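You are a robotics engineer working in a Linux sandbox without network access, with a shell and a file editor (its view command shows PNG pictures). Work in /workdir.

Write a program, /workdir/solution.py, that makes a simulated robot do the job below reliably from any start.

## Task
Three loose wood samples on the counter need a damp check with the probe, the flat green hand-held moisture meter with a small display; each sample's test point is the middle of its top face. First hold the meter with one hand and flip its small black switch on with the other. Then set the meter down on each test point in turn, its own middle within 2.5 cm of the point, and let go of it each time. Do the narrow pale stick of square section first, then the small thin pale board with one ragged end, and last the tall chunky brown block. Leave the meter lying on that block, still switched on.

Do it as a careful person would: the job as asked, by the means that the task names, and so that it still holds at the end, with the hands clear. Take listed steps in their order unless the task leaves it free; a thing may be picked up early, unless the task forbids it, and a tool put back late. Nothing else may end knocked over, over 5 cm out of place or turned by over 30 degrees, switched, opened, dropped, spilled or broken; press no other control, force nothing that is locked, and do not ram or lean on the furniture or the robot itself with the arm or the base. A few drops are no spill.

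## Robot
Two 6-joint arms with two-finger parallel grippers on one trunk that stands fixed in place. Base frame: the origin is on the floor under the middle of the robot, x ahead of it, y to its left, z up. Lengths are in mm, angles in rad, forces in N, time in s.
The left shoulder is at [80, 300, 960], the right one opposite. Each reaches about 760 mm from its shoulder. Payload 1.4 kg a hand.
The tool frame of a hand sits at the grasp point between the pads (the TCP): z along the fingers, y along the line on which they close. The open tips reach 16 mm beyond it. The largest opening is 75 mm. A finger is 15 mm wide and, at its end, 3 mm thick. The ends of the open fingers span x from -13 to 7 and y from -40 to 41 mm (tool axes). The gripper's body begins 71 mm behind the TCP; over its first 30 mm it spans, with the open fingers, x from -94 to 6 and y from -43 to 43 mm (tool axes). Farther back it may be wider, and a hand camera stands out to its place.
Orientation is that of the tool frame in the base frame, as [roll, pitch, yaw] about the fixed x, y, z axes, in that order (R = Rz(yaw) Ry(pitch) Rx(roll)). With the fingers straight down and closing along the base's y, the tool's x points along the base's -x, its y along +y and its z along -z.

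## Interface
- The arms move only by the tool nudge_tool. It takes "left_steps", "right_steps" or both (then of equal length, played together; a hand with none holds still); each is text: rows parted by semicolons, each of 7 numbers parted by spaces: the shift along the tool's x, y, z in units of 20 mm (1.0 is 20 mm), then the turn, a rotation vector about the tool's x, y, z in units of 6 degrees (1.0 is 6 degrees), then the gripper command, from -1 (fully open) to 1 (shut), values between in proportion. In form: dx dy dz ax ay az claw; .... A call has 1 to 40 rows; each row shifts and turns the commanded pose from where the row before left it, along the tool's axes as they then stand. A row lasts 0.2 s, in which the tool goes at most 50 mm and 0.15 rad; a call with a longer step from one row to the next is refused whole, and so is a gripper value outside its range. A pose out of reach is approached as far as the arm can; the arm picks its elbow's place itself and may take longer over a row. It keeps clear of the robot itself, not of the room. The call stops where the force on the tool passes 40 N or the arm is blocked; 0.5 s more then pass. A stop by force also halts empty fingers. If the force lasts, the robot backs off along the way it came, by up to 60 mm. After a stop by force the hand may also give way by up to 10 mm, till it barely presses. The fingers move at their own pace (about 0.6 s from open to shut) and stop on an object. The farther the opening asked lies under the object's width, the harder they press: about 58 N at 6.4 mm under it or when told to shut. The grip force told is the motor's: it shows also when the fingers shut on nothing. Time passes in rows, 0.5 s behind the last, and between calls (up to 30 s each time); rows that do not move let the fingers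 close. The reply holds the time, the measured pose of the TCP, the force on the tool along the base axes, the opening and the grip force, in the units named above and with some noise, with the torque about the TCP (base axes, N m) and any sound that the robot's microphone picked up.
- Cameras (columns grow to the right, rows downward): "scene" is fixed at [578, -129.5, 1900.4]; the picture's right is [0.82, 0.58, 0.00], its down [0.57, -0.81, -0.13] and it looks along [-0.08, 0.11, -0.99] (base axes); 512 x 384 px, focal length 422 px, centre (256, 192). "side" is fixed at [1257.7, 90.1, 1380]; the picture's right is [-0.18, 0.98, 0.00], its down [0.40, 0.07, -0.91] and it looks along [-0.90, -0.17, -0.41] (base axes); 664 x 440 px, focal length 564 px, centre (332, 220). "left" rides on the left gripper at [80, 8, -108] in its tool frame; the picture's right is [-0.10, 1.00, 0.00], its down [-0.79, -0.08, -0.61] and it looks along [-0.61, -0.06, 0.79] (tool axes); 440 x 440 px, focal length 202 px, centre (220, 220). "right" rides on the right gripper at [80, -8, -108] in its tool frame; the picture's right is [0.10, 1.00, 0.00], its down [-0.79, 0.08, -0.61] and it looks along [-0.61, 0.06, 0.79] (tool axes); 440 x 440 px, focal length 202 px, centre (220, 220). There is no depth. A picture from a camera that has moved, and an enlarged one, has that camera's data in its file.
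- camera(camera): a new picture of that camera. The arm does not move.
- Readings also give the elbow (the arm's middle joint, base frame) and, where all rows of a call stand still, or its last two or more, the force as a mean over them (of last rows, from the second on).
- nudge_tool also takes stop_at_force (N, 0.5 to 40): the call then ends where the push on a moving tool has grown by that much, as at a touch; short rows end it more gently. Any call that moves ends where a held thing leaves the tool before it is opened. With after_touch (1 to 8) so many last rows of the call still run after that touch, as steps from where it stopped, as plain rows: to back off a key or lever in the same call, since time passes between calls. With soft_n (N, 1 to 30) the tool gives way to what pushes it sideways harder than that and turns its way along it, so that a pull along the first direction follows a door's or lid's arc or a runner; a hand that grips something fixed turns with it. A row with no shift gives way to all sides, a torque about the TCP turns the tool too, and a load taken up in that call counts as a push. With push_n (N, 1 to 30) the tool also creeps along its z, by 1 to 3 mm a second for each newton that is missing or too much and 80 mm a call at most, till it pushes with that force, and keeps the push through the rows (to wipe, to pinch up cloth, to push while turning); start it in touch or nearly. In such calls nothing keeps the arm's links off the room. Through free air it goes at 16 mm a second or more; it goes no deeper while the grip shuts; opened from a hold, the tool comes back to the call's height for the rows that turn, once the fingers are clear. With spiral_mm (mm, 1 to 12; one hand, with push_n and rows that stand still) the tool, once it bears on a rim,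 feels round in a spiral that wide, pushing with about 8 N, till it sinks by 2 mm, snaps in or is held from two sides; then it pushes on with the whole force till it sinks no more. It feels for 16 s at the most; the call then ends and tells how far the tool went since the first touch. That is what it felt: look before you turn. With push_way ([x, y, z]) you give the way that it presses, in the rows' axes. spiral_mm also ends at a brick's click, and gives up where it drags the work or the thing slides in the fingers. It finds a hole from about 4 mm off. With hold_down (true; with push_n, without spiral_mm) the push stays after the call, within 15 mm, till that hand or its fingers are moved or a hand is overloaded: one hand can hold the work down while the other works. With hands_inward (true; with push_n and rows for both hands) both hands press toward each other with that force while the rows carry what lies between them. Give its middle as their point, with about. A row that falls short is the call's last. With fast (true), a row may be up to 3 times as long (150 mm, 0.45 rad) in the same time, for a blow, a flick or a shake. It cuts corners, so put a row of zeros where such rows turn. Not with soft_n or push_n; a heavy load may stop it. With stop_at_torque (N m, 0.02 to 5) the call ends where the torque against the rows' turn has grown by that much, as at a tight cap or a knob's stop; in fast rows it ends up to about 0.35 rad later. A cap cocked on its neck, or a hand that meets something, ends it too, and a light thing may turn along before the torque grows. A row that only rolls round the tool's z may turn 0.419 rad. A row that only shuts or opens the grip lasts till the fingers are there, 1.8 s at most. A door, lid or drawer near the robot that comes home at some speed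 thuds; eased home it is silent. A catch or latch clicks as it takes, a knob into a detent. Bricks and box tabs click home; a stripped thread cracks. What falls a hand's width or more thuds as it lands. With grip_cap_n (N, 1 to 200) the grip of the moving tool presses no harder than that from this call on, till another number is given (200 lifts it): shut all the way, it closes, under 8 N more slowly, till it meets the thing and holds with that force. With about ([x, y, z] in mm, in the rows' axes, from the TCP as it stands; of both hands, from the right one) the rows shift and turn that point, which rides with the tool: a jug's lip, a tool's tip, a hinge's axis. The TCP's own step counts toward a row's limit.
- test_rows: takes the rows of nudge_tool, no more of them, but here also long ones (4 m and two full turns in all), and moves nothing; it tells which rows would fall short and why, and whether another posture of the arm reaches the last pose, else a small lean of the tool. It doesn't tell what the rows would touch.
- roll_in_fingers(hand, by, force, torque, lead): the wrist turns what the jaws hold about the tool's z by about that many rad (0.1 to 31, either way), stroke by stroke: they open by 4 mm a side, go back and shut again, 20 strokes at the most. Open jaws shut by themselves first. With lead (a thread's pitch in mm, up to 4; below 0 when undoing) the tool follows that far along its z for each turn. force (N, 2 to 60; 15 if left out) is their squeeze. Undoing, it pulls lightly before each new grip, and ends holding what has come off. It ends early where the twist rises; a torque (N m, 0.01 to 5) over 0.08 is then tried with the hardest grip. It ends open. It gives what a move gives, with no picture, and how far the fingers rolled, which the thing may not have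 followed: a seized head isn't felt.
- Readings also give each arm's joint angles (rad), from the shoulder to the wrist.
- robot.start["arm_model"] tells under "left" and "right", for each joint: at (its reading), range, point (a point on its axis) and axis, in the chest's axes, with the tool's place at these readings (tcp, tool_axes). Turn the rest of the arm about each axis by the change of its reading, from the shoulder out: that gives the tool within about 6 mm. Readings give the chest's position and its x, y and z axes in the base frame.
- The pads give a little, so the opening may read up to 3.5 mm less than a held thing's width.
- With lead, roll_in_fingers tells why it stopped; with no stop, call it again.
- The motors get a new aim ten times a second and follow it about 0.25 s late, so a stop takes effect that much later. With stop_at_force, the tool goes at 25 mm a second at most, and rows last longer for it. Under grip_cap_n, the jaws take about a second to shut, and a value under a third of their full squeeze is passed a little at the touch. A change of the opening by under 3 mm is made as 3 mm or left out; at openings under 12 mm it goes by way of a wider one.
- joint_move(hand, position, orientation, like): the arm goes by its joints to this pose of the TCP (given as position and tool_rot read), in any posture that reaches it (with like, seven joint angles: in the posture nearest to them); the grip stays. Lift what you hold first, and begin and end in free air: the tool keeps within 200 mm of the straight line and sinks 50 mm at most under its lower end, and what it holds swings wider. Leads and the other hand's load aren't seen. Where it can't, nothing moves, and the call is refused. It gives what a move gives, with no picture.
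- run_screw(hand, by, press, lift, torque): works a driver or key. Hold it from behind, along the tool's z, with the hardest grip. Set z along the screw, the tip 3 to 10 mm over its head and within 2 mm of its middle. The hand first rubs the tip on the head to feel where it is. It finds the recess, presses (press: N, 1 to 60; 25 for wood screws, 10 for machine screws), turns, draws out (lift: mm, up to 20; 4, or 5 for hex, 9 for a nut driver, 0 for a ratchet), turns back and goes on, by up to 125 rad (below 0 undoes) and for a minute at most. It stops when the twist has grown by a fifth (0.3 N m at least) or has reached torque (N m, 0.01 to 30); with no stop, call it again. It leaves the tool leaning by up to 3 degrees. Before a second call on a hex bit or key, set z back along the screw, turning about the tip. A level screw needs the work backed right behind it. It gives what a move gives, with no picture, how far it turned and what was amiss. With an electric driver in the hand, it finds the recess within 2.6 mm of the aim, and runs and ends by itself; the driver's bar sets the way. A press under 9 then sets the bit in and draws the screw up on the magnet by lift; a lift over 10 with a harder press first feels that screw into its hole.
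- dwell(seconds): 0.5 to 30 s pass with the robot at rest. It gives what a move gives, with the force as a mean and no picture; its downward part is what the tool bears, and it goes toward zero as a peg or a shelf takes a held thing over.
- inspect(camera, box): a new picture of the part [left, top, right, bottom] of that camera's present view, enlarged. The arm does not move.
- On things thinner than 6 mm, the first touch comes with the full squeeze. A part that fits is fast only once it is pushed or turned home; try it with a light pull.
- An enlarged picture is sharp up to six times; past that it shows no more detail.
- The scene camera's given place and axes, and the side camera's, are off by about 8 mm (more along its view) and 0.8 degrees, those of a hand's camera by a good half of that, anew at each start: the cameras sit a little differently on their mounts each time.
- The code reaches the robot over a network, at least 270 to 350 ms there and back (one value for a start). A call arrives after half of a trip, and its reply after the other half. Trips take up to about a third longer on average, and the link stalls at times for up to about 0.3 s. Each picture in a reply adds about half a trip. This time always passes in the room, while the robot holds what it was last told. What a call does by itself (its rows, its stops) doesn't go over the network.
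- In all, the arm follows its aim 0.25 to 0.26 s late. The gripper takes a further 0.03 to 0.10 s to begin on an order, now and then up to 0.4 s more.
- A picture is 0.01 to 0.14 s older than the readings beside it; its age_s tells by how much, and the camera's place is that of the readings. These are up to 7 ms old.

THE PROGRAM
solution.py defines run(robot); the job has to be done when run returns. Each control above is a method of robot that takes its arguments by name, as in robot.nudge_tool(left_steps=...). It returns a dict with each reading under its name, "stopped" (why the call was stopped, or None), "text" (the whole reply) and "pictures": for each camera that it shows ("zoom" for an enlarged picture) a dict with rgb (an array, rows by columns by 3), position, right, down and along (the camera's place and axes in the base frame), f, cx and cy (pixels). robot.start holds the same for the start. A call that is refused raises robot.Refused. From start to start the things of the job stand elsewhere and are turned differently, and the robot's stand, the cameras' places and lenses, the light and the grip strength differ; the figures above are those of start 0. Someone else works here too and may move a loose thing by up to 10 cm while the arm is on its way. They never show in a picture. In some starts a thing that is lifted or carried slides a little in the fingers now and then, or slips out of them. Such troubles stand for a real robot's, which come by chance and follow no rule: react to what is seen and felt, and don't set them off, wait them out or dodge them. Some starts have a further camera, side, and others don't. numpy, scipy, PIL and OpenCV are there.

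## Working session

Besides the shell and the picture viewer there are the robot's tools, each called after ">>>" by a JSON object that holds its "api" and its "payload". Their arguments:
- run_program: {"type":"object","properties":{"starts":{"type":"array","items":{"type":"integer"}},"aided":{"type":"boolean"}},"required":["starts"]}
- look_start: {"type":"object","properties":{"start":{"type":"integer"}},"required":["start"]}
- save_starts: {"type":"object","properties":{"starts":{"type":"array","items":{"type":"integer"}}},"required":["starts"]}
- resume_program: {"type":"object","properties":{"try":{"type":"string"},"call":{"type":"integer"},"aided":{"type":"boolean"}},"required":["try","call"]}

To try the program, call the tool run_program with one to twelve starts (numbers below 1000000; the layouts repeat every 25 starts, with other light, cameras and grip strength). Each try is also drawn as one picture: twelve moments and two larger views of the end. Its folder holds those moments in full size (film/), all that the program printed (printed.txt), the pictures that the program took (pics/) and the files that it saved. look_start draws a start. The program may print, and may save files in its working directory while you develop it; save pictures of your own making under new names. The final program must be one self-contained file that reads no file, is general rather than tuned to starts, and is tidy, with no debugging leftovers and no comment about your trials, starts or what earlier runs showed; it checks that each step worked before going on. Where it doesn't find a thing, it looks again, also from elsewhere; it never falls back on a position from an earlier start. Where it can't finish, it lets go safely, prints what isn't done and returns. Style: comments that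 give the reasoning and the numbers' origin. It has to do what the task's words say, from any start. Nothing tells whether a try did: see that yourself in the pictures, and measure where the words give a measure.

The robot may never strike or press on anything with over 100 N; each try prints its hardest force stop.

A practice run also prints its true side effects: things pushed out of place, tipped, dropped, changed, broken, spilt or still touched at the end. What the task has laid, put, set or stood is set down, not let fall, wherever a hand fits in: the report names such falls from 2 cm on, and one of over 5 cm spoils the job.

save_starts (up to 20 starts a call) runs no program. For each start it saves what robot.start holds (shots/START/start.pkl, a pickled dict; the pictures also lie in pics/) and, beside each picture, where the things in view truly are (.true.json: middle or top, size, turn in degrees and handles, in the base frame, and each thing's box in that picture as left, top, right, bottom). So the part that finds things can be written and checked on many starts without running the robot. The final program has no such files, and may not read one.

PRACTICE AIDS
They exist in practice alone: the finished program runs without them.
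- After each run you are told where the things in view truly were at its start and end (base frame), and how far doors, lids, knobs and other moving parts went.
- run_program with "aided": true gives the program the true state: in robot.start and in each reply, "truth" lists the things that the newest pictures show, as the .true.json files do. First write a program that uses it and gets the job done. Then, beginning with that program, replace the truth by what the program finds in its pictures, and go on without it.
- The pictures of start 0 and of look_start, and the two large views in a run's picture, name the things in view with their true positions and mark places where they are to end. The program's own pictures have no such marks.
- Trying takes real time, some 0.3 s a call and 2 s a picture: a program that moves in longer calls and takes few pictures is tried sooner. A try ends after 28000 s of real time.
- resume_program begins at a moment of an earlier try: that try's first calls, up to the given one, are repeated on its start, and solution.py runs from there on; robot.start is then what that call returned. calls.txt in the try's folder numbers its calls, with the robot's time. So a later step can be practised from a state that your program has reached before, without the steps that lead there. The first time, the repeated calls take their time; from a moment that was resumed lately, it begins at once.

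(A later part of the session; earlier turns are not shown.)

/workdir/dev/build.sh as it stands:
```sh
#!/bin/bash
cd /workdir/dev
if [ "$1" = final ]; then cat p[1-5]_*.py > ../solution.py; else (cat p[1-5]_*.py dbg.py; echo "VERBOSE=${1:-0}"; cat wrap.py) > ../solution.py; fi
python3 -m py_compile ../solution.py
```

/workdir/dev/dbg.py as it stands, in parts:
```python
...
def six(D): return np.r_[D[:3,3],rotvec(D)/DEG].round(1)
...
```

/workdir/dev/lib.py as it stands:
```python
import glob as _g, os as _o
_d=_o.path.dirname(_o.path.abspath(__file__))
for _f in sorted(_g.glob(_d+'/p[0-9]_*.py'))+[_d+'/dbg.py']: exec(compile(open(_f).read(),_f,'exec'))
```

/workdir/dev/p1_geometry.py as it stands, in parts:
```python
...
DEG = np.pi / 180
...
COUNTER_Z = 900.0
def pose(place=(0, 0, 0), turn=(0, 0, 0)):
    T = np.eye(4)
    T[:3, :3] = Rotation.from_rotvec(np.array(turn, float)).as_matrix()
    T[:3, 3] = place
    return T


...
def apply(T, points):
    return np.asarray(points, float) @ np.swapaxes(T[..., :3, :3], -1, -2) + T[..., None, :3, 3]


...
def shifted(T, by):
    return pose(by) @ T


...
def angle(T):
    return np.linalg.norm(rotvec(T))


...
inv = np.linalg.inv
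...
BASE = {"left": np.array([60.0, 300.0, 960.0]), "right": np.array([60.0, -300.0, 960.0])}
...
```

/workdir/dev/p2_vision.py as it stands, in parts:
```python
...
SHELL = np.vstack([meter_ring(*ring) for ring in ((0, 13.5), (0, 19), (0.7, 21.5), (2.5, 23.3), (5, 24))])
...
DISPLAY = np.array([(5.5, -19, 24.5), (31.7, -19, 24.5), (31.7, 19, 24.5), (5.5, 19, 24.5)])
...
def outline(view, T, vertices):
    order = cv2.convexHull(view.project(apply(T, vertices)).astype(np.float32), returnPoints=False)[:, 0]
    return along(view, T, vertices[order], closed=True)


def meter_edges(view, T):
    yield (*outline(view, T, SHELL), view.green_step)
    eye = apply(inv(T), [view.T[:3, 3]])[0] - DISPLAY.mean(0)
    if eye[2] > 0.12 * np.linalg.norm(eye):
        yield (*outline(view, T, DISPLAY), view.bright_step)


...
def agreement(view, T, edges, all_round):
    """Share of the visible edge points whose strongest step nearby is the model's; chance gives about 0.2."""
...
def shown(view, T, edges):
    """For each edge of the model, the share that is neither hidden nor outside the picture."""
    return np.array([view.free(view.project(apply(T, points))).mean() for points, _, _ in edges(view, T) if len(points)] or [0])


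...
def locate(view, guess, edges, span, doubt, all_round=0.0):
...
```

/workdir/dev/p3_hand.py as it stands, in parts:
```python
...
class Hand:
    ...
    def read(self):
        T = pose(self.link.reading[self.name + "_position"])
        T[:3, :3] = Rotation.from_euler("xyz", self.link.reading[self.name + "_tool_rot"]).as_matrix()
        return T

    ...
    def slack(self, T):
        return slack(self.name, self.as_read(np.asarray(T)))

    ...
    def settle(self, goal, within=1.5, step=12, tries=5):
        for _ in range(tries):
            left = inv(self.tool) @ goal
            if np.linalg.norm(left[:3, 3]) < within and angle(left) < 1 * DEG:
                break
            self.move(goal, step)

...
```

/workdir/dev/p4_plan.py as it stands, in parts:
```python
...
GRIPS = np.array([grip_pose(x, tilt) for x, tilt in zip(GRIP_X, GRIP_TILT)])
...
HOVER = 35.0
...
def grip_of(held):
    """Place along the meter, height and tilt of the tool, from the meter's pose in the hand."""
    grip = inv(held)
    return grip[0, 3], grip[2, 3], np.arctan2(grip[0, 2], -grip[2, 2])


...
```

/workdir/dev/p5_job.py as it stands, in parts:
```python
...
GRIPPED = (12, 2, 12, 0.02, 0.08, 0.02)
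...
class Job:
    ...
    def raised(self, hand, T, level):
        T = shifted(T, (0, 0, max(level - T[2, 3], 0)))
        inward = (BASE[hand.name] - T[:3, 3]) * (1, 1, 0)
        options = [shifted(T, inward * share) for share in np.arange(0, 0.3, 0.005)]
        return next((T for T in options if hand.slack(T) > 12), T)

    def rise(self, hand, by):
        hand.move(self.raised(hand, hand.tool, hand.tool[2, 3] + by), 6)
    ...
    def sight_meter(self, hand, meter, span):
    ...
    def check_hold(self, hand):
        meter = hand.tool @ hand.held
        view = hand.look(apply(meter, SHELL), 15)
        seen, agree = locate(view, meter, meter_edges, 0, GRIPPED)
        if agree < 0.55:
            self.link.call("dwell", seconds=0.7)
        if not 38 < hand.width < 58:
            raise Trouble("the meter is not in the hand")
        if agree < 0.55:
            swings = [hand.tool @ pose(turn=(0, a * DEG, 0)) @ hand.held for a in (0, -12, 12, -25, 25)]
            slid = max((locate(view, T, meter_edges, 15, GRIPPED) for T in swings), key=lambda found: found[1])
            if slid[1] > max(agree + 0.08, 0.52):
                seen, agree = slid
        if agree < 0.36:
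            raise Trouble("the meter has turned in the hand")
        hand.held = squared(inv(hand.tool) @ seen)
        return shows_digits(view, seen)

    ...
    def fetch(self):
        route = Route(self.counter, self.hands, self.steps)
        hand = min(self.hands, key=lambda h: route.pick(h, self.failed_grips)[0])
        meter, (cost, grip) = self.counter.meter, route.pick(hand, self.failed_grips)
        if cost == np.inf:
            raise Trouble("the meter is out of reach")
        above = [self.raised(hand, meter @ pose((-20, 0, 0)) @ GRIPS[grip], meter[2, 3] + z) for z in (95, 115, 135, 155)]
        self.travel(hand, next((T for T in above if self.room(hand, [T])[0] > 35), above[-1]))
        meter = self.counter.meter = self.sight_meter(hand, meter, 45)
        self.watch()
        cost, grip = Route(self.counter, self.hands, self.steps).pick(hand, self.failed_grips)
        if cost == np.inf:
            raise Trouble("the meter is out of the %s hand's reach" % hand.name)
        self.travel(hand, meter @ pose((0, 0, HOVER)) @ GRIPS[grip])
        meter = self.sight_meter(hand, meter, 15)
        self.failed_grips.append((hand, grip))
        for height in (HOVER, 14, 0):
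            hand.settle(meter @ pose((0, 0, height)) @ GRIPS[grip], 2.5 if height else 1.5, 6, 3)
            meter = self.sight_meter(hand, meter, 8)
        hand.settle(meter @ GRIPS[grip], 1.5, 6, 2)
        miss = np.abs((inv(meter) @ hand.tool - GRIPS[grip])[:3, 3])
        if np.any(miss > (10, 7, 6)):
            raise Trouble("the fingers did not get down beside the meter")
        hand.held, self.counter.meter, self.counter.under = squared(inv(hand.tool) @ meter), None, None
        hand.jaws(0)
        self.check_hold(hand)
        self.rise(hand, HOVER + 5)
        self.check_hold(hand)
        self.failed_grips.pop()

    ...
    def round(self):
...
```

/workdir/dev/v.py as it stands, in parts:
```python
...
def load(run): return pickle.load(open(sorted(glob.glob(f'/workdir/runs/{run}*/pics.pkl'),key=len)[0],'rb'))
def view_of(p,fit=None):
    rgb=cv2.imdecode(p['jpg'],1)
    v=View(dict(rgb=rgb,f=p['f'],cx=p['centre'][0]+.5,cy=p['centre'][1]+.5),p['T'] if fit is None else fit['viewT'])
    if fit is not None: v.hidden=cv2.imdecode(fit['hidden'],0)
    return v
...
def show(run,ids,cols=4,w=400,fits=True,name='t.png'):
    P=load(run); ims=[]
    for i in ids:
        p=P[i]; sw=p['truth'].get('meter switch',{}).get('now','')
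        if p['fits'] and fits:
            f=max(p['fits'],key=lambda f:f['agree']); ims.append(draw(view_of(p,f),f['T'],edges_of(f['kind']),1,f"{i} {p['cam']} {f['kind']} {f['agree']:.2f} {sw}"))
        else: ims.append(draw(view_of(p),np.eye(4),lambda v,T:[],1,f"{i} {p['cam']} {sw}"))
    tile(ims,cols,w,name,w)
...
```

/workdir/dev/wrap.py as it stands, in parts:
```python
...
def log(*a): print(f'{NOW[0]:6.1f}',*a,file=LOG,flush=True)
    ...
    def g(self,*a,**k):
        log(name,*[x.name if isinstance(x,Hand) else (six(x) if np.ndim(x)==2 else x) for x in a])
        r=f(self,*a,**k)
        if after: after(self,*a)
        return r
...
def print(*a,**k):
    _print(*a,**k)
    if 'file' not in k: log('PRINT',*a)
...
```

View /workdir/dev/t.png

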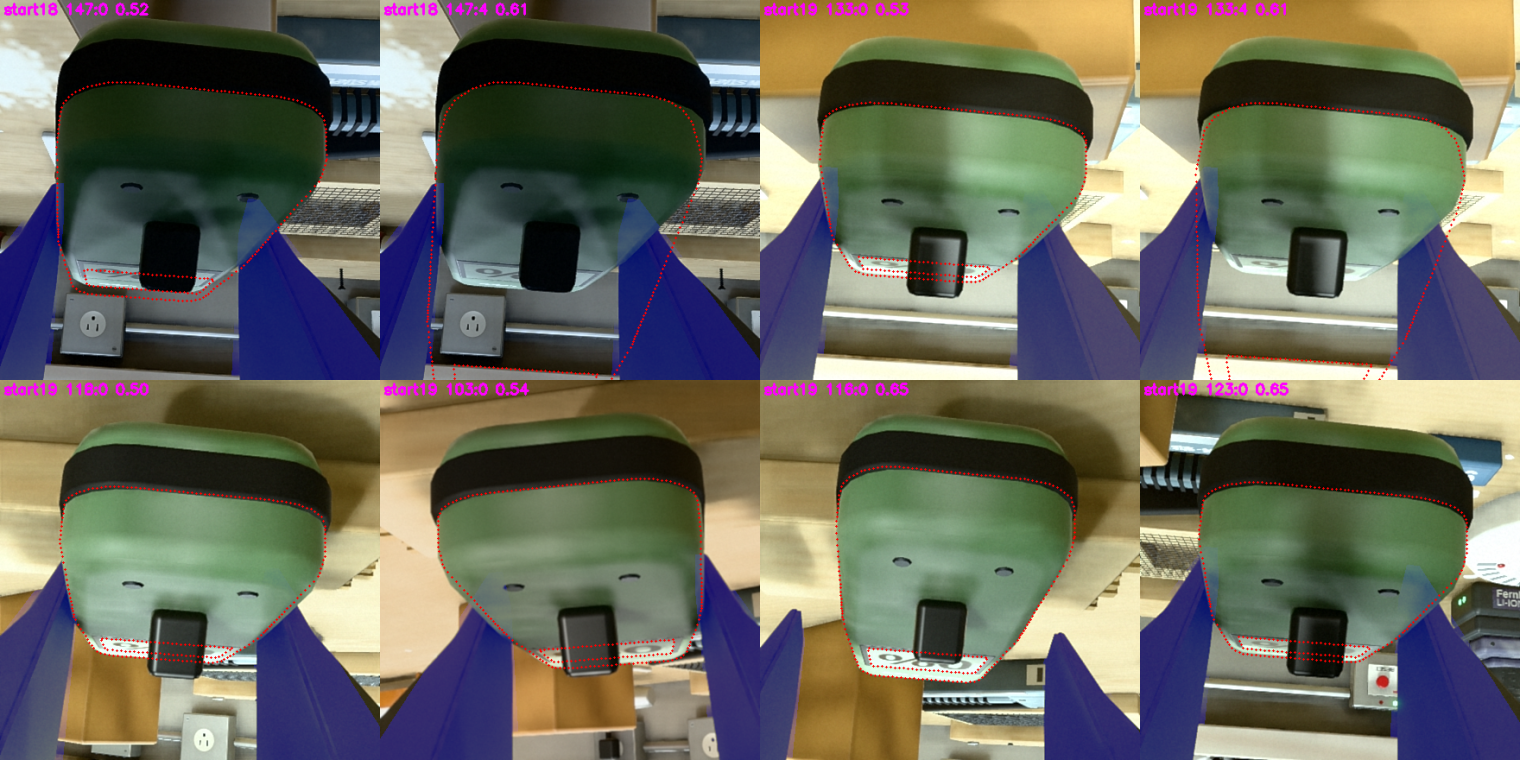

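```bash
cd /workdir/dev; grep -v -E "  sample|ink|fit " ../runs/018_start18/log.txt | awk '$1>380' | cut -c1-140 | head -30;  grep -v -E "  sample|ink|fit " ../runs/018_start19/log.txt | awk '$1>344' | cut -c1-140 | head -30; cat > t_hold.py <<'E'
from v import *
# every hold check, as grips (x, z, tilt)
import re
rows=[]
for d in sorted(glob.glob('/workdir/runs/01[458]_start*')):
    run=d.split('/')[-1]; P=load(run)
    ids=[int(l.split()[2]) for l in open(d+'/log.txt') if ' ink ' in l and 'scene' not in l]
    for i in ids:
        p=P[i]; F=p['fits']; f=max(F,key=lambda f:f['agree']); g=F[0]
        rows.append((run,i,p))
        D=inv(g['guess'])@f['T']
        if len(F)>1 and f['agree']>g['agree']+0.06 or len(F)==1 and (np.linalg.norm(D[:3,3])>3 or angle(D)>3*DEG): print(run,i,'%.2f %.2f'%(g['agree'],f['agree']),six(D))
pickle.dump(rows,open('holds.pkl','wb')); print(len(rows))
E
python3 t_hold.py
```

```text
 384.1 PRINT Setback: the right hand cannot reach that far
 384.1 look_out right
 388.1 deliver right
 414.1 touch_down right [ 520.24 -138.    920.96] 890.9584651233009
 419.0   down 10.0 [ 512.5 -139.8  893.    -0.6    3.    -0.1]
 419.0   letgo [ 512.5 -139.8  893.    -0.6    3.    -0.1] block at [  81. -112.   80.] tilt 0 sw 50.0
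 419.0 release right
 423.1 PRINT Setback: the right hand cannot reach that far
 423.1 PRINT Setback: the right hand cannot reach that far
 423.1 PRINT Setback: the right hand cannot reach that far
 423.1 PRINT Setback: the right hand cannot reach that far
 423.1 PRINT Setback: the right hand cannot reach that far
 423.1 PRINT Setback: the right hand cannot reach that far
 423.1 PRINT Setback: the right hand cannot reach that far
 423.1 PRINT Not done: testing the block
 345.0 PRINT Setback: the right hand cannot reach that far
 345.0 look_out right
 348.7 deliver right
 354.9    !! {'right hand out of reach, approached as far as the arm can': 'row 13 (row 13: joint 4 at its end (1 is at the shoulder); short
 358.8 PRINT Setback: the right hand cannot reach that far
 358.8 look_out right
 362.3 deliver right
 373.2 PRINT Setback: the meter has turned in the hand
 373.2 put_aside right
 375.4 touch_down right [ 435.42 -231.28  919.68] 885.0
 380.1   down 21.3 [ 450.9 -257.7  942.7   -1.     2.2  -60.2]
 380.1   letgo [ 450.9 -257.7  942.7   -1.     2.2  -60.2] board at [-109.  101.   14.] tilt 5 sw 50.0
 380.1 release right
 381.5 PRINT Setback: the right hand cannot reach that far
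 381.5 PRINT Setback: the right hand cannot reach that far
 381.5 PRINT Setback: the right hand cannot reach that far
 381.5 PRINT Setback: the right hand cannot reach that far
 381.5 PRINT Not done: testing the block
014_start1 53 0.90 0.90 [ 1.1 -2.8 -0.6  0.2  0.4  0.2]
014_start13 51 0.58 0.58 [ 3.1  0.8  1.5  0.1 -1.   1.4]
014_start13 79 0.62 0.62 [ 1.6  0.6 -3.4  0.3  0.1  1.1]
014_start13 156 0.72 0.72 [-4.5  0.1 -2.6  0.3  0.7  0.4]
014_start13 157 0.67 0.67 [ 3.8  0.8 -0.4  0.1 -0.2  0.2]
014_start13 161 0.67 0.67 [-3.4 -0.9  0.2  0.   0.3 -0.1]
014_start13 236 0.75 0.75 [-3.8 -0.6  0.8  0.  -0.8 -0.7]
014_start13 292 0.72 0.72 [ 2.9 -0.   0.7  0.3  0.3  0.4]
014_start13 300 0.64 0.64 [-4.6 -0.7  0.3 -0.2  0.3 -0.1]
014_start13 316 0.50 0.81 [-4.  -0.1 -1.2  0.2  1.4  0.6]
014_start13 380 0.89 0.89 [-6.9  0.  -0.4  0.2  1.   0.4]
014_start13 396 0.83 0.83 [-6.4  0.  -0.9  0.8  1.6  1.2]
014_start13 397 0.49 0.83 [-0.2  1.5  0.5  0.1 -0.3  1.3]
014_start13 424 0.52 0.72 [-9.7 -0.8 -7.7 -0.2  4.7 -0.6]
014_start13 434 0.77 0.77 [3.3 1.  0.4 0.4 0.5 0.3]
014_start13 519 0.52 0.84 [-4.7 -0.7 -1.6  0.2  1.8  0.5]
014_start13 535 0.67 0.67 [-2.5 -0.4  1.9  0.2 -1.9  0.1]
014_start13 559 0.67 0.67 [-7.1 -0.3  0.5  0.1  0.6  0.3]
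014_start13 633 0.89 0.89 [-2.7 -1.1 -1.5  0.   1.1 -0.4]
014_start13 657 0.44 0.80 [-5.6  0.8 -0.8  0.2  1.6  0.8]
014_start13 658 0.49 0.85 [ 1.3  0.6  0.4  0.  -0.4  0.6]
014_start13 685 0.81 0.81 [-6.2  0.8  0.1 -1.  -0.7 -0.2]
014_start13 721 0.71 0.71 [-0.7 -0.9 -0.2  3.3 -1.  -1.9]
014_start13 722 0.79 0.79 [ 6.1  0.6 -2.5  0.7 -0.4  0.3]
014_start13 737 0.73 0.73 [-4.   0.1  1.1  0.1 -0.7  0.5]
014_start3 45 0.08 0.44 [ 15.4   0.6  31.3   1.9 -23.3  -1.5]
014_start3 140 0.83 0.83 [ 3.5  0.2 -2.1  4.3 -0.7 -1.2]
014_start3 144 0.64 0.64 [ 2.   0.2 -3.   1.3 -0.6 -0.1]
014_start4 49 0.83 0.83 [ 0.7  0.2 -2.8  1.1 -4.   0.3]
014_start4 105 0.65 0.65 [-3.3  1.1  0.6  0.2 -0.2  0. ]
014_start7 75 0.11 0.36 [  0.7  10.4 -20.8  -1.3 -12.8   0.9]
014_start9 59 0.71 0.71 [-4.   0.8  0.8 -0.   0.1  0.9]
014_start9 64 0.86 0.86 [ 7.3  2.6 -0.6  0.4 -0.2  0.9]
015_start1 23 0.50 0.57 [ 3.  -1.3 10.9 -0.5 -7.8 -0.5]
015_start1 24 0.53 0.65 [-2.5  0.3  0.8  0.   0.6  0.5]
015_start1 31 0.44 0.67 [ 2.2 -0.6 -2.1  1.5 -3.9 -0.7]
015_start1 50 0.18 0.86 [ -0.4  -0.5 -21.2  -0.    0.6   1.1]
015_start1 88 0.86 0.86 [-9.1 -0.7  0.4  0.1  0.9 -0.1]
015_start1 123 0.78 0.78 [-3.3  1.3 -3.9 -0.1  0.6 -0.4]
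015_start1 148 0.77 0.77 [ 4.2 -1.3 -1.   0.3  0.1 -1. ]
015_start1 161 0.39 0.62 [ 0.3 -1.5 -8.7  1.2  1.4 -0.7]
015_start11 95 0.66 0.66 [ 6.1  2.3 -1.4  0.3  0.3  1. ]
015_start11 125 0.62 0.62 [ 3.1  0.9  0.8  0.1 -0.5  0.4]
015_start13 81 0.81 0.81 [-4.2  1.4 -0.3  0.4  1.9  1.1]
015_start13 82 0.54 0.86 [ 1.   1.3  0.4  0.1 -0.4  0.9]
015_start13 94 0.86 0.86 [-4.  -0.4  0.3  0.   0.1 -0.5]
015_start13 124 0.82 0.82 [-4.2 -0.3  1.7  0.2  0.1  0.3]
015_start13 129 0.78 0.78 [-3.1 -0.7  0.4 -0.8  0.   0.4]
015_start14 95 0.41 0.74 [ 10.3   2.7  14.8   0.8 -10.2  -0.3]
015_start14 123 0.05 0.43 [-6.9 -4.4 -3.8  1.5 -8.3  0. ]
015_start14 132 0.45 0.78 [ -4.2  -0.6 -14.4   0.2   8.4   0. ]
015_start14 266 0.77 0.77 [ 1.1 -0.8  4.  -0.  -2.6  0.3]
015_start14 267 0.62 0.62 [-5.  -0.7 -0.8 -0.5  0.3 -0.2]
015_start14 271 0.38 0.73 [ 0.   4.2  0.5  0.1 -0.5  0.3]
015_start14 279 0.39 0.81 [-1.4  2.1  0.1 -0.   0.2 -0. ]
018_start10 16 0.84 0.84 [-0.6  0.1 -3.  -0.1  0.1 -0.1]
018_start17 58 0.49 0.58 [-0.2  0.2  3.7 -0.2 -2.9  0.2]
018_start17 59 0.54 0.65 [-2.   0.5 -5.3  0.   4.6  0.3]
018_start17 63 0.49 0.63 [-0.9  0.1  0.8 -0.1 -0.2  0.2]
018_start18 79 0.63 0.63 [ 0.5 -0.3 -4.1  0.1 -3.2  0.4]
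018_start18 147 0.52 0.61 [  3.7   0.1  26.7   0.1 -23.5   0.2]
018_start18 150 0.40 0.50 [-12.6   0.6   9.8   0.1 -21.8  -0. ]
018_start18 157 0.46 0.52 [ -9.6   0.3   8.7   0.4 -20.7  -0.2]
018_start18 159 0.23 0.89 [-10.6  -0.  -26.3   0.8   2.5  -0.9]
018_start19 133 0.53 0.61 [  2.5  -0.1  26.5  -0.2 -21.9   0.1]
018_start19 136 0.44 0.53 [ -3.1   0.2  12.3   0.1 -17.5  -0.1]
018_start19 143 0.43 0.63 [  1.9   0.2  23.   -0.1 -23.3  -0.2]
018_start20 153 0.54 0.69 [-2.4  0.2  0.4 -0.   0.6 -0.3]
018_start22 139 0.85 0.85 [ 2.2 -0.2 -2.9  0.1  0.  -0.2]
018_start22 169 0.78 0.78 [ 5.3 -0.9 -1.8 -0.   1.2  0.3]
904
```

```bash
cd /workdir/dev; cat > t_hold2.py <<'E'
from v import *
from multiprocessing import Pool
rows=pickle.load(open('holds.pkl','rb'))
def one(row):
    run,i,p=row; g=p['fits'][0]; v=view_of(p,g); side=1 if p['cam']=='left' else -1
    # nominal mount is good enough to recover the tool
    d=pickle.load(open('/workdir/shots/0/start.pkl','rb')); 
    class L: reading=d; lenses=d['pictures']
    tool=v.T@inv(Hand(L,p['cam']).mount); held=inv(tool)@g['guess']
    T,a=locate(v,g['guess'],meter_edges,0,GRIPPED)
    if a>=0.55: return None
    out=[(T,a)]+[locate(v,tool@pose(turn=(0,s*DEG,0))@held,meter_edges,15,GRIPPED) for s in (0,-12,12,-25,25)]
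    res=[]
    for T,a in out:
        x,z,t=grip_of(inv(tool)@T); res.append((a,shown(v,T,meter_edges)[0],x,z,t/DEG))
    x,z,t=grip_of(held)
    return run,i,(x,z,t/DEG),np.array(res),[T for T,_ in out]
with Pool(8) as P: R=[r for r in P.map(one,rows) if r]
pickle.dump(R,open('holds2.pkl','wb'))
print(len(R))
for run,i,g,res,_ in R:
    k=res[:,0].argmax(); m=(res[:,0]*res[:,1]).argmax()
    if res[k,0]>res[0,0]+0.05 or res[0,0]<0.4: print(run,i,np.round(g),'direct',res[0,:2],'| best',res[k,:2],res[k,2:].round(),'| merit',res[m,:2] if m!=k else '=',res[m,2:].round() if m!=k else '')
E
nproc; OMP_NUM_THREADS=1 python3 t_hold2.py | sed 's/  */ /g'
```

```text
2
60
014_start13 397 [-32. 20. 52.] direct [0.5 0.75] | best [0.76 0.72] [-30. 20. 52.] | merit = 
014_start13 424 [-21. 21. 60.] direct [0.45 0.63] | best [0.84 0.71] [-33. 15. 52.] | merit = 
014_start13 519 [-38. 19. 50.] direct [0.52 0.72] | best [0.77 0.73] [-37. 23. 58.] | merit = 
014_start13 520 [-34. 20. 52.] direct [0.54 0.71] | best [0.82 0.7 ] [-34. 20. 52.] | merit = 
014_start13 657 [-38. 19. 50.] direct [0.47 0.79] | best [0.72 0.79] [-36. 23. 58.] | merit = 
014_start13 721 [-37. 19. 45.] direct [0.4 0.87] | best [0.44 0.82] [-34. 27. 56.] | merit = 
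014_start3 45 [-30. 20. 30.] direct [0.08 0.9 ] | best [0.29 0.66] [-33. 55. 28.] | merit [0.22 0.92] [-34. 27. 54.]
014_start3 140 [-19. 16. 45.] direct [0.37 0.8 ] | best [0.48 0.8 ] [-18. 18. 45.] | merit = 
014_start7 75 [ 9. 18. 40.] direct [0.07 0.84] | best [0.32 0.41] [42. 19. 26.] | merit [0.15 0.87] [14. 21. 42.]
014_start7 134 [11. 21. 45.] direct [0.48 0.84] | best [0.61 0.84] [13. 21. 45.] | merit = 
014_start7 135 [13. 21. 45.] direct [0.52 0.84] | best [0.6 0.84] [13. 21. 45.] | merit = 
014_start9 64 [-18. 17. 51.] direct [0.43 0.7 ] | best [0.75 0.7 ] [-20. 24. 58.] | merit = 
015_start1 23 [ 5. 14. 40.] direct [0.49 0.83] | best [0.57 0.77] [ 2. 3. 33.] | merit = 
015_start1 24 [ 4. 13. 41.] direct [0.52 0.82] | best [0.59 0.8 ] [ 4. 9. 37.] | merit = 
015_start1 31 [ 6. 13. 41.] direct [0.44 0.84] | best [0.66 0.84] [ 5. 14. 37.] | merit = 
015_start1 50 [ 3. 14. 25.] direct [0.18 0.85] | best [0.85 0.81] [ 3. 36. 26.] | merit = 
015_start1 161 [-7. 17. 50.] direct [0.38 0.84] | best [0.78 0.84] [-7. 20. 46.] | merit = 
015_start13 82 [-34. 19. 51.] direct [0.54 0.71] | best [0.85 0.71] [-34. 19. 51.] | merit = 
015_start14 95 [-10. 13. 55.] direct [0.43 0.59] | best [0.52 0.6 ] [-14. 19. 63.] | merit = 
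015_start14 123 [-19. 3. 46.] direct [0.05 0.59] | best [0.33 0.76] [-21. 11. 35.] | merit = 
015_start14 132 [-11. 8. 37.] direct [0.42 0.78] | best [0.77 0.85] [-10. 22. 46.] | merit = 
015_start14 271 [-23. 9. 52.] direct [0.36 0.65] | best [0.8 0.66] [-22. 9. 52.] | merit = 
015_start5 93 [ 0. 21. 41.] direct [0.54 0.85] | best [0.61 0.83] [-1. 18. 38.] | merit = 
018_start17 58 [ 8. 10. 39.] direct [0.49 0.84] | best [0.58 0.82] [ 9. 6. 37.] | merit = 
018_start17 63 [10. 12. 41.] direct [0.49 0.85] | best [0.6 0.85] [11. 11. 41.] | merit = 
018_start18 150 [-9. -4. 15.] direct [0.4 0.67] | best [0.5 0.25] [ -2. -15. -6.] | merit [0.44 0.75] [-4. 9. 30.]
018_start18 157 [-7. -5. 17.] direct [0.46 0.66] | best [0.6 0.33] [-15. -23. -11.] | merit [0.46 0.67] [-8. -6. 15.]
018_start18 159 [-7. -6. 16.] direct [0.23 0.67] | best [0.52 0.51] [ 8. 15. 8.] | merit = 
018_start19 136 [-16. -8. 18.] direct [0.44 0.67] | best [0.54 0.2 ] [-10. -17. -13.] | merit [0.52 0.75] [-11. 4. 30.]
018_start19 143 [-18. -16. 0.] direct [0.43 0.58] | best [0.63 0.3 ] [-34. -27. -23.] | merit [0.43 0.58] [-19. -15. -0.]
018_start23 89 [-15. 19. 41.] direct [0.51 0.82] | best [0.73 0.47] [-16. 2. 12.] | merit [0.5 0.9] [-16. 28. 50.]
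```

```bash
cd /workdir/dev; cat > t_hold3.py <<'E'
from v import *
rows=pickle.load(open('holds.pkl','rb'))
def mk(th):
    def e(view,T):
        yield (*outline(view, T, SHELL), view.green_step)
        eye = apply(inv(T), [view.T[:3, 3]])[0] - DISPLAY.mean(0)
        if eye[2] > th * np.linalg.norm(eye): yield (*outline(view, T, DISPLAY), view.bright_step)
    return e
R=[]
for run,i,p in rows:
    g=max(p['fits'],key=lambda f:f['agree'])
    if g['agree']<0.5 or (run,i) in (('018_start18',147),('018_start19',133)) or run.startswith('014_start13') or run.startswith('014_start5'): continue
    v=view_of(p,g); eye=apply(inv(g['T']),[v.T[:3,3]])[0]-DISPLAY.mean(0); el=eye[2]/np.linalg.norm(eye)
    R.append((el,agreement(v,g['T'],mk(0.0),0),agreement(v,g['T'],mk(2),0)))
R=np.array(R)
for lo,hi in ((-1,0),(0,.06),(.06,.12),(.12,.16),(.16,.2),(.2,.25),(.25,.3),(.3,.4),(.4,1)):
    r=R[(R[:,0]>=lo)&(R[:,0]<hi)]
    if len(r): print(lo,hi,len(r),'with',np.percentile(r[:,1],[0,10,50]),'without',np.percentile(r[:,2],[0,10,50]))
E
OMP_NUM_THREADS=1 python3 t_hold3.py
```

```text
-1 0 60 with [0.56 0.65 0.77] without [0.56 0.65 0.77]
0 0.06 49 with [0.42 0.49 0.61] without [0.61 0.63 0.72]
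0.06 0.12 65 with [0.37 0.48 0.55] without [0.51 0.61 0.71]
0.12 0.16 47 with [0.51 0.55 0.61] without [0.58 0.66 0.77]
0.16 0.2 56 with [0.41 0.52 0.62] without [0.48 0.6  0.76]
0.2 0.25 14 with [0.59 0.61 0.68] without [0.71 0.71 0.77]
0.25 0.3 31 with [0.55 0.59 0.7 ] without [0.63 0.66 0.75]
0.3 0.4 140 with [0.58 0.66 0.74] without [0.52 0.66 0.74]
0.4 1 221 with [0.5  0.68 0.75] without [0.25 0.65 0.73]
```

```bash
cd /workdir/dev; python3 - <<'E'
def sub(f,a,b):
    s=open(f).read(); assert s.count(a)==1,(f,a); open(f,'w').write(s.replace(a,b))
sub('p2_vision.py','if eye[2] > 0.12 * np.linalg.norm(eye):','if eye[2] > np.hypot(0.27 * eye[0], 0.12 * eye[1]):')
f='p5_job.py'
sub(f,'''            slid = max((locate(view, T, meter_edges, 15, GRIPPED) for T in swings), key=lambda found: found[1])
            if slid[1] > max(agree + 0.08, 0.52):
                seen, agree = slid
''','''            fits = [(seen, agree)] + [locate(view, T, meter_edges, 15, GRIPPED) for T in swings]
            merit = [share * shown(view, T, meter_edges)[0] for T, share in fits]
            best = np.argmax(merit)
            if merit[best] > merit[0] + 0.07 and fits[best][1] > 0.52:
                seen, agree = fits[best]
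''')
sub(f,'''        inward = (BASE[hand.name] - T[:3, 3]) * (1, 1, 0)
        options = [shifted(T, inward * share) for share in np.arange(0, 0.3, 0.005)]
        return next((T for T in options if hand.slack(T) > 12), T)
''','''        inward = (BASE[hand.name] - T[:3, 3]) * (1, 1, 0)
        share, tip = (a.ravel() for a in np.meshgrid(np.arange(0, 0.3, 0.005), np.arange(0, 45, 2) * DEG))
        options = np.array([shifted(T, inward * s) @ pose(turn=(0, -t, 0)) for s, t in zip(share, tip)])
        return options[(share + 0.5 * tip + np.maximum(12 - hand.slack(options), 0)).argmin()]
''')
E
grep -v -E "ink|fit " ../runs/018_start22/log.txt | grep -E "board|Setback|held|down" | cut -c1-150 | tail -42
```

```text
 217.6      sample board agree 0.74 shown 1.00 off 6
 217.6   err stick [ 5. -8. -0.] board [ 5. -3.  0.] block [ 4. -1.  0.] meter [  6. -10.   0.]
 227.1      sample board agree 0.79 shown 1.00 off 6
 245.5   held left [ -9.    0.   18.4   0.  140.    0. ] skew [-0.4  1.3  3.3] shift [ 4.4 -8.  -0.8] w 52.7
 245.5      sample board agree 0.78 shown 1.00 off 6
 250.8      sample board agree 0.78 shown 1.00 off 6
 256.6      sample board agree 0.79 shown 1.00 off 6
 268.8 touch_down left [603.56 161.97 956.44] 943.4399092273529
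 275.1   down 3.2 [615.8 159.5 941.4   0.1  -1.2 -18.1]
 286.6      sample board agree 0.78 shown 1.00 off 6
 286.6   err stick [ 4. -6. -0.] board [ 5. -3.  0.] block [ 4. -1.  0.] meter [ 5. -7. -0.]
 297.0      sample board agree 0.74 shown 1.00 off 6
 316.9   held left [-10.    0.   17.4   0.  140.1   0. ] skew [-1.6  1.7  4.8] shift [ 3.3 -6.5 -1.5] w 52.7
 316.9      sample board agree 0.79 shown 1.00 off 6
 324.1      sample board agree 0.76 shown 1.00 off 6
 331.4 touch_down left [555.98  30.   917.48] 887.4807301120663
 336.4   down 19.9 [566.8  29.7 903.   -0.3  -0.5   0.2]
 349.8      sample board agree 0.74 shown 1.00 off 6
 349.8   err stick [ 5. -8. -0.] board [ 5. -3.  0.] block [ 4. -1.  0.] meter [ 6. -5.  0.]
 361.4      sample board agree 0.77 shown 1.00 off 6
 384.3   held right [-27.2   0.   22.5   0.  134.9   0. ] skew [ 1.5  1.9 -3.9] shift [  9.7 -13.1 -10.8] w 51.0
 384.3      sample board agree 0.77 shown 1.00 off 6
 384.3 sight_sample right board [ 676.8 -119.   919.     0.     0.    18. ]
 391.1      sample board agree 0.00 shown 0.00 off 6
 396.2      sample board agree 0.00 shown 0.00 off 6
 404.2 touch_down right [ 650.65 -127.52  941.44] 928.4422635792201
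 414.4   down -1.0 [ 683.6 -116.5  919.5    0.4   -3.1   18.2]
 422.5   letgo [ 683.2 -117.2  919.8    0.1   -1.4   17.8] board at [-12.   3.  -1.] tilt 1 sw 50.0
 435.5      sample board agree 0.66 shown 0.71 off 6
 435.5   err stick [ 5. -8. -0.] board [ 5. -3.  0.] block [ 4. -1.  0.] meter [ 5. -3.  0.]
 435.5   under board slope [0. 0.] lit True | board at [-12.   3.   0.] tilt 0 sw 50.0
 466.4   held right [-17.6   0.   17.    0.  129.2   0. ] skew [ 1.1  3.5 -1.8] shift [  6.   -8.  -10.2] w 53.2
 466.4      sample board agree 0.00 shown 0.00 off 4
 473.8      sample board agree 0.23 shown 1.00 off 4
 473.8 PRINT Setback: the board is not where it was
 473.8      sample board agree 0.24 shown 1.00 off 4
 473.8      sample board agree 0.83 shown 1.00 off 7
 493.8 touch_down right [ 656.68 -256.59  996.73] 983.7302210702892
 500.1   down 2.1 [ 674.6 -255.1  982.4   -0.1   -1.2    5.8]
 510.0      sample board agree 0.79 shown 1.00 off 6
 510.0   err stick [ 5. -8. -0.] board [ 5. -3. -0.] block [ 6. -2.  0.] meter [ 4. -1.  0.]
 510.0 PRINT Done: the meter is on, has lain on the stick and the board, and lies on the block.
```

```bash
cd /workdir/dev; awk '$1>435 && $1<475' ../runs/018_start22/log.txt | grep -v -E "  sample|scene (stick|block)" | cut -c1-130; python3 - <<'E'
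from v import *
P=load('018_start22')
ids=[i for i,p in enumerate(P) if 435<p['t']<475]
for i in ids:
    t=P[i]['truth']; print(i,P[i]['t'],P[i]['cam'],t['rough trim block']['yaw'],t['rough trim block']['centre'],t['moisture meter']['centre'],t['moisture meter']['yaw']) if P[i]['cam']!='scene' else 0
show('018_start22',[i for i in ids if P[i]['cam']!='scene'][:8],4,380)
E
```

```text
 435.5 survey
 435.5    fit 157 scene meter 0.94 [  6.   -2.  -10.2  -1.3  -0.9  -0.4] 
 435.5    fit 157 scene meter 0.94 [  4.4  -1.3 -10.5  -1.3  -0.9  -0. ] 
 435.5    fit 157 scene meter 0.39 [-1.8  1.4  0.7 -1.1 -1.2  4.7] 
 435.5    fit 157 scene meter 0.40 [-0.3 -0.3 -1.2 -0.9 -0.5  0.1] 
 435.5    fit 159 scene board 0.66 [-1.4 -0.1 -4.2 -0.5  0.1  0.6] 
 435.5   err stick [ 5. -8. -0.] board [ 5. -3.  0.] block [ 4. -1.  0.] meter [ 5. -3.  0.]
 435.5   under board slope [0. 0.] lit True | board at [-12.   3.   0.] tilt 0 sw 50.0
 435.5 fetch
 435.5    route left inf 20 10
 435.5    route right 1.9 -25 50
 435.5    route right 1.9 -25 50
 446.5    fit 162 right meter 0.84 [-2.4 -0.3 -1.7 -1.  -0.9 -0.3] 
 446.5    route right 1.6 -10 50
 450.5    fit 165 right meter 0.66 [0.3 0.8 1.8 0.  0.3 0.1] 
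 450.5    fit 166 right meter 0.66 [-0.3 -0.1  0.1 -0.2  0.1  0.1] 
 455.9    fit 167 right meter 0.66 [ 2.5  0.5  0.8  0.2 -0.5 -0.4] 
 458.9    fit 168 right meter 0.64 [-1.5  0.5 -0.6 -0.   0.2  0.9] 
 463.6    fit 169 right meter 0.78 [ 5.3 -0.9 -1.8 -0.   1.2  0.3] 
 463.6    ink 169 right False -0.18 50.0
 466.4    fit 170 right meter 0.72 [ 1.2 -0.7 -0.1 -0.  -0.1  0.2] 
 466.4    ink 170 right False -0.44 50.0
 466.4   held right [-17.6   0.   17.    0.  129.2   0. ] skew [ 1.1  3.5 -1.8] shift [  6.   -8.  -10.2] w 53.2
 466.4 deliver right
 466.4    fit 172 scene board 0.00 [ 0. -0.  0.  0.  0.  0.] 
 466.4 sight_sample right block [ 674.3 -254.3  980.     0.     0.    12. ]
 473.8    fit 174 right meter 0.84 [ 0.2 -0.8  0.4 -0.1 -0.3  0.1] 
 473.8    ink 174 right False 0.08 50.0
 473.8    fit 176 scene board 0.23 [ 0.3  5.1 11.   0.1  0.2  3.1] 
 473.8 PRINT Setback: the board is not where it was
 473.8 look_out right
 473.8    fit 178 scene board 0.24 [-4.7  0.9 -2.3  0.  -0.1  0.6] 
 473.8    fit 179 scene board 0.83 [ 0.6 -0.8 -6.8 -0.8 -0.7 -1. ] 
 473.8    fit 180 right meter 0.81 [ 0.2 -0.7 -0.  -0.1  0.   0.1] 
 473.8    ink 180 right False -0.03 50.0
 473.8 deliver right
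 473.8 sight_sample right block [ 674.4 -254.7  980.     0.     0.     6. ]
162 446.5 right -3.0 [668.0, -117.0, 909.0] [680.0, -116.0, 931.0] -72.0
165 450.5 right -3.0 [668.0, -117.0, 909.0] [680.0, -116.0, 931.0] -72.0
166 450.5 right -3.0 [668.0, -117.0, 909.0] [680.0, -116.0, 931.0] -72.0
167 455.9 right -3.0 [668.0, -117.0, 909.0] [680.0, -116.0, 931.0] -72.0
168 458.9 right -3.0 [668.0, -117.0, 909.0] [680.0, -116.0, 931.0] -72.0
169 463.6 right 14.0 [671.0, -117.0, 909.0] [681.0, -113.0, 931.0] -68.0
170 466.4 right 14.0 [671.0, -117.0, 909.0] [676.0, -113.0, 964.0] -68.0
174 473.8 right 14.0 [671.0, -117.0, 909.0] [658.0, -320.0, 1036.0] -75.0
180 473.8 right 14.0 [671.0, -117.0, 909.0] [658.0, -320.0, 1036.0] -75.0
```

View /workdir/dev/t.png

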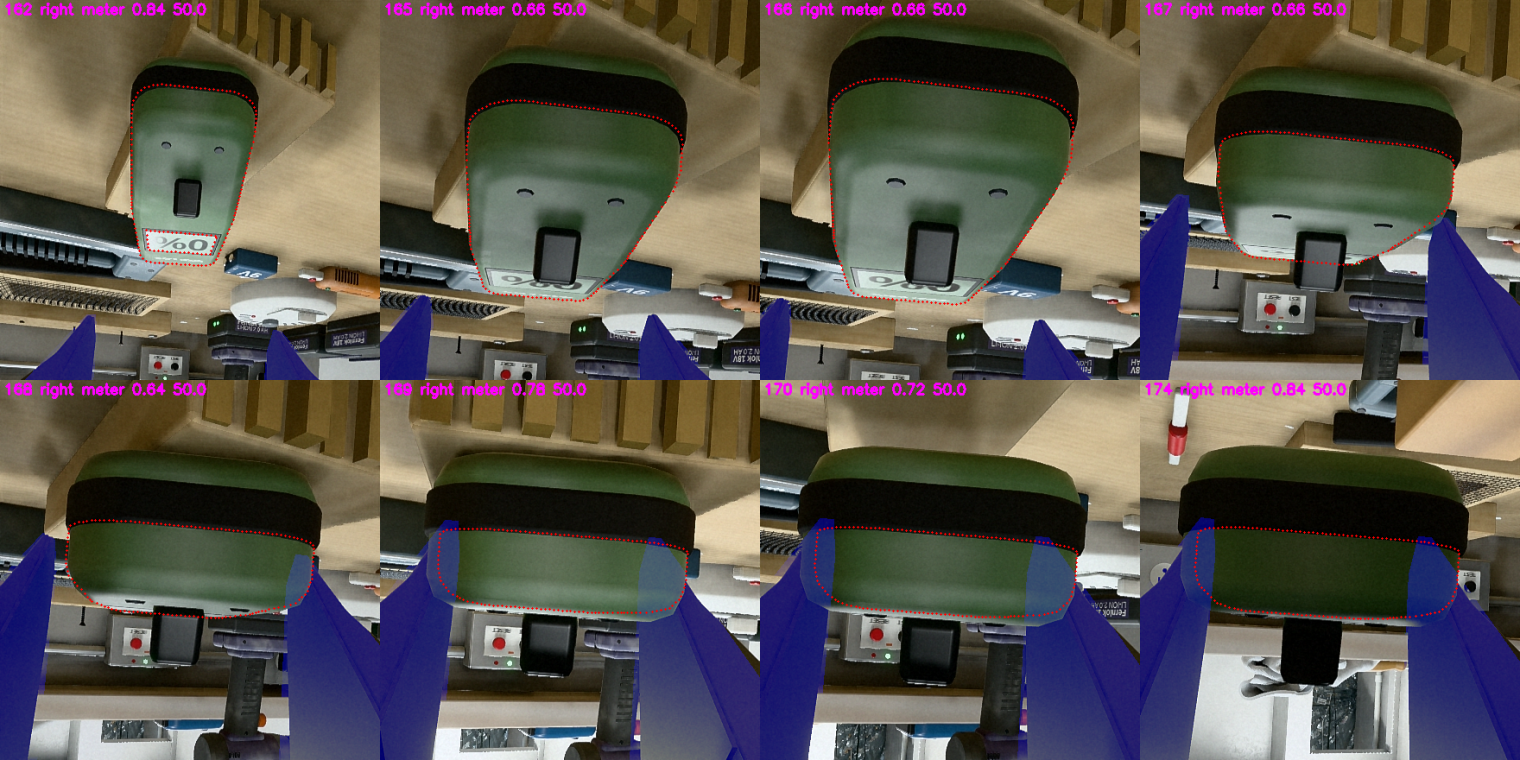

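```bash
cd /workdir/dev; python3 - <<'E'
def sub(f,a,b):
    s=open(f).read(); assert s.count(a)==1,(f,a); open(f,'w').write(s.replace(a,b))
f='p5_job.py'
sub(f,'''        for height in (HOVER, 14, 0):
            hand.settle(meter @ pose((0, 0, height)) @ GRIPS[grip], 2.5 if height else 1.5, 6, 3)
            meter = self.sight_meter(hand, meter, 8)
        hand.settle(meter @ GRIPS[grip], 1.5, 6, 2)
        miss = np.abs((inv(meter) @ hand.tool - GRIPS[grip])[:3, 3])
        if np.any(miss > (10, 7, 6)):
''','''        goal = pose((0, 0, 3.5 * (meter[2, 3] > COUNTER_Z + 3))) @ GRIPS[grip]
        for height in (HOVER, 14, 0):
            hand.settle(meter @ pose((0, 0, height)) @ goal, 2.5 if height else 1.5, 6, 3)
            meter = self.sight_meter(hand, meter, 8)
        hand.settle(meter @ goal, 1.5, 6, 3)
        if np.any(np.abs(inv(meter) @ hand.tool - goal)[:3, 3] > (10, 7, 4.5)):
''')
sub(f,'if not 38 < hand.width < 58:','if not 38 < hand.width < 56:')
E
for r in 17 14 21; do grep -B7 "Setback" ../runs/018_start$r/log.txt | grep -v "  sample" | cut -c1-110; echo; done; python3 t_place.py 018 2>&1 | tail -32 | cut -c1-150
```

```text
 185.8    fit 69 scene stick 0.85 [  3.4  -0.1 -18.8  -0.    0.3  -0.1] 
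 185.8    fit 70 scene board 0.64 [-2.8 -1.8 -0.3 -0.8  0.3  0.1] 
 185.8    fit 71 scene block 0.70 [-2.8  0.6 -5.5  0.5 -0.   0.2] 
 185.8    fit 72 left board 0.25 [-13.6 -11.9  -8.   -2.3   1.2   2.2] 
 185.8 PRINT Setback: the hand's camera does not find the board

 150.9    fit 49 scene board 0.70 [-0.5 -0.3 -1.4  0.1 -0.5 -0. ] 
 150.9    fit 50 scene block 0.77 [-0.1 -0.1 -0.3  0.9 -0.2 -0. ] 
 150.9    route left 13.3 -25 45
 155.5    fit 51 left meter 0.14 [-0.5 11.7 27.2  1.1 -0.7 -0.5] 
 155.5 PRINT Setback: the meter is not where it was

 158.6    fit 51 scene board 0.76 [ 0.5 -0.3  4.1  1.   0.3 -0. ] 
 158.6    fit 52 scene block 0.79 [0.1 0.1 0.7 0.8 0.5 0. ] 
 158.6    route left 0.4 5 40
 163.3    fit 53 left meter 0.08 [ 2.9 15.5 -3.6 -0.9  1.5 -1.2] 
 163.3 PRINT Setback: the meter is not where it was

start10 137.0 stick grip 19.9 25 believed-true [ 2. -1. -0.] bear (40, '0.84', array([ 3.7,  5.2, -1.1])) drift [-0.  0.] z 0.3
start10 201.1 board grip 3.8 24 believed-true [ 2. -5. -7.] bear (70, '0.73', array([-4.8,  0.2,  8.7])) drift [ 0. -1.] z -5.5
start10 268.7 block grip 4.6 30 believed-true [ 0. -0. -1.] bear (100, '0.80', array([-3.1,  0.9, -1.7])) drift [2. 1.] z 1.0
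start14 213.5 stick grip -9.7 40 believed-true [ 7. -4.  2.] bear (75, '0.86', array([5.1, 3.5, 1.2])) drift [ 4. -3.] z 2.7
start14 276.3 board grip -24.6 49 believed-true [1. 1. 2.] bear (105, '0.68', array([-5. , -2.7,  5.6])) drift [ 3. -3.] z 1.8
start14 354.5 block grip -23.0 56 believed-true [ 1.  1. -1.] bear (135, '0.94', array([-1.6,  3.4, -3.7])) drift [4. 0.] z -0.8
start17 130.2 stick grip 20.1 30 believed-true [-1.  3. -1.] bear (37, '0.91', array([ 2.4, 12.1,  2.9])) drift [2. 1.] z -0.8
start17 215.3 board grip 5.9 41 believed-true [-0. -5. -2.] bear (85, '0.38', array([-9.5, -3.1,  5.7])) drift [ 2. -6.] z 4.4
start17 283.5 block grip 4.8 36 believed-true [-1. -1. -2.] bear (114, '0.90', array([-15.1,   6.6,   3.1])) drift [-0. -1.] z 0.6
start18 242.9 stick grip 20.9 40 believed-true [0. 1. 1.] bear (83, '0.86', array([1. , 2.6, 0.6])) drift [1. 0.] z 0.4
start18 314.1 board grip 18.9 40 believed-true [ 2. -5.  1.] bear (113, '0.70', array([6. , 3.7, 1.5])) drift [ 2. -2.] z 1.2
start19 200.9 stick grip 5.6 30 believed-true [ 1. -1. -1.] bear (67, '0.79', array([2.5, 9.6, 1.3])) drift [ 6. -2.] z -1.3
start19 274.2 board grip -9.4 40 believed-true [  1.  -8. -11.] bear (97, '0.71', array([7.2, 3.7, 4.6])) drift [ 5. -7.] z 0.5
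start20 250.2 stick grip -10.3 40 believed-true [-1. -1.  1.] bear (89, '0.69', array([1.8, 1.1, 1.6])) drift [ 5. -0.] z 0.9
start20 313.6 board grip -9.1 45 believed-true [-1.  0. -0.] bear (119, '0.65', array([1.6, 2.1, 3.1])) drift [ 5. -4.] z 1.4
start20 402.2 block grip 5.0 41 believed-true [ 1. -0.  0.] bear (149, '0.90', array([-2.2,  4.2, -1.9])) drift [ 5. -1.] z 1.6
start21 233.0 stick grip 3.7 40 believed-true [-0. -1. -0.] bear (77, '0.82', array([-1.8,  3.4,  0.8])) drift [ 7. -0.] z 0.3
start21 303.5 board grip -9.7 45 believed-true [-2. -3.  1.] bear (107, '0.60', array([ 4.1, 12.3,  3.8])) drift [ 3. -4.] z 3.5
start21 385.6 block grip 4.6 40 believed-true [-0. -1. -4.] bear (137, '0.64', array([-4.7, -6.1,  4.8])) drift [ 2. -0.] z -2.6
start22 275.1 stick grip -9.0 40 believed-true [-2.  1.  4.] bear (92, '0.90', array([-0.3,  3. , -0.7])) drift [4. 1.] z 3.2
start22 414.4 board grip -27.2 45 believed-true [3. 2. 0.] bear (148, '0.70', array([-6.8, 10.3,  0.6])) drift [7. 2.] z -1.0
start22 500.1 block grip -17.6 51 believed-true [8. 2. 1.] bear (186, '0.80', array([  0.4, -11.2,  -3.7])) drift [ 1. -1.] z 2.1
start23 191.3 stick grip -10.9 40 believed-true [3. 3. 3.] bear (63, '0.87', array([ 1.1, -2.5,  0.1])) drift [-2. -0.] z 3.7
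start23 260.1 board grip -8.9 41 believed-true [ 5. -1.  1.] bear (93, '0.75', array([-6. ,  3. ,  0.6])) drift [ 3. -2.] z 1.8
start23 328.1 block grip 4.9 40 believed-true [0. 0. 1.] bear (123, '0.83', array([-1.3, -1.3,  0.1])) drift [6. 1.] z 0.2
start24 128.7 stick grip 23.5 24 believed-true [-0. -1.  2.] bear (40, '0.79', array([-1.6,  0.6, -1. ])) drift [-0. -0.] z 2.7
start24 182.2 board grip 4.4 30 believed-true [6. 0. 2.] bear (70, '0.58', array([ 5.4, -4.5,  1.9])) drift [ 3. -0.] z 2.1
start24 244.7 block grip 4.6 35 believed-true [ 4. -2.  1.] bear (100, '0.77', array([1.6, 0.3, 1.7])) drift [ 1. -0.] z 0.8
```

```bash
cd /workdir/dev; OMP_NUM_THREADS=1 timeout 500 python3 mock.py 4 9 1 2>&1 | tail -12 | cut -c1-200; ./build.sh 0
```

```text
4 213 9s counter [the free hand's ca] moved block [the switch did not] moved stick [the stick is not w] counter counter [the free hand's ca] on stick board [x] block [Done: the meter is]
5 159 12s [the block is not w] [x] [the free hand's ca] counter moved board on [the board is not w] counter SLIP [the arm was stoppe] stick board [the board is not w] block [Done: the meter is]
6 79 7s on stick board block [Done: the meter is]
7 110 7s SLIP [the arm was stoppe] [the meter is not i] on stick board block [Done: the meter is]
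8 93 8s on stick board block [Done: the meter is]
```

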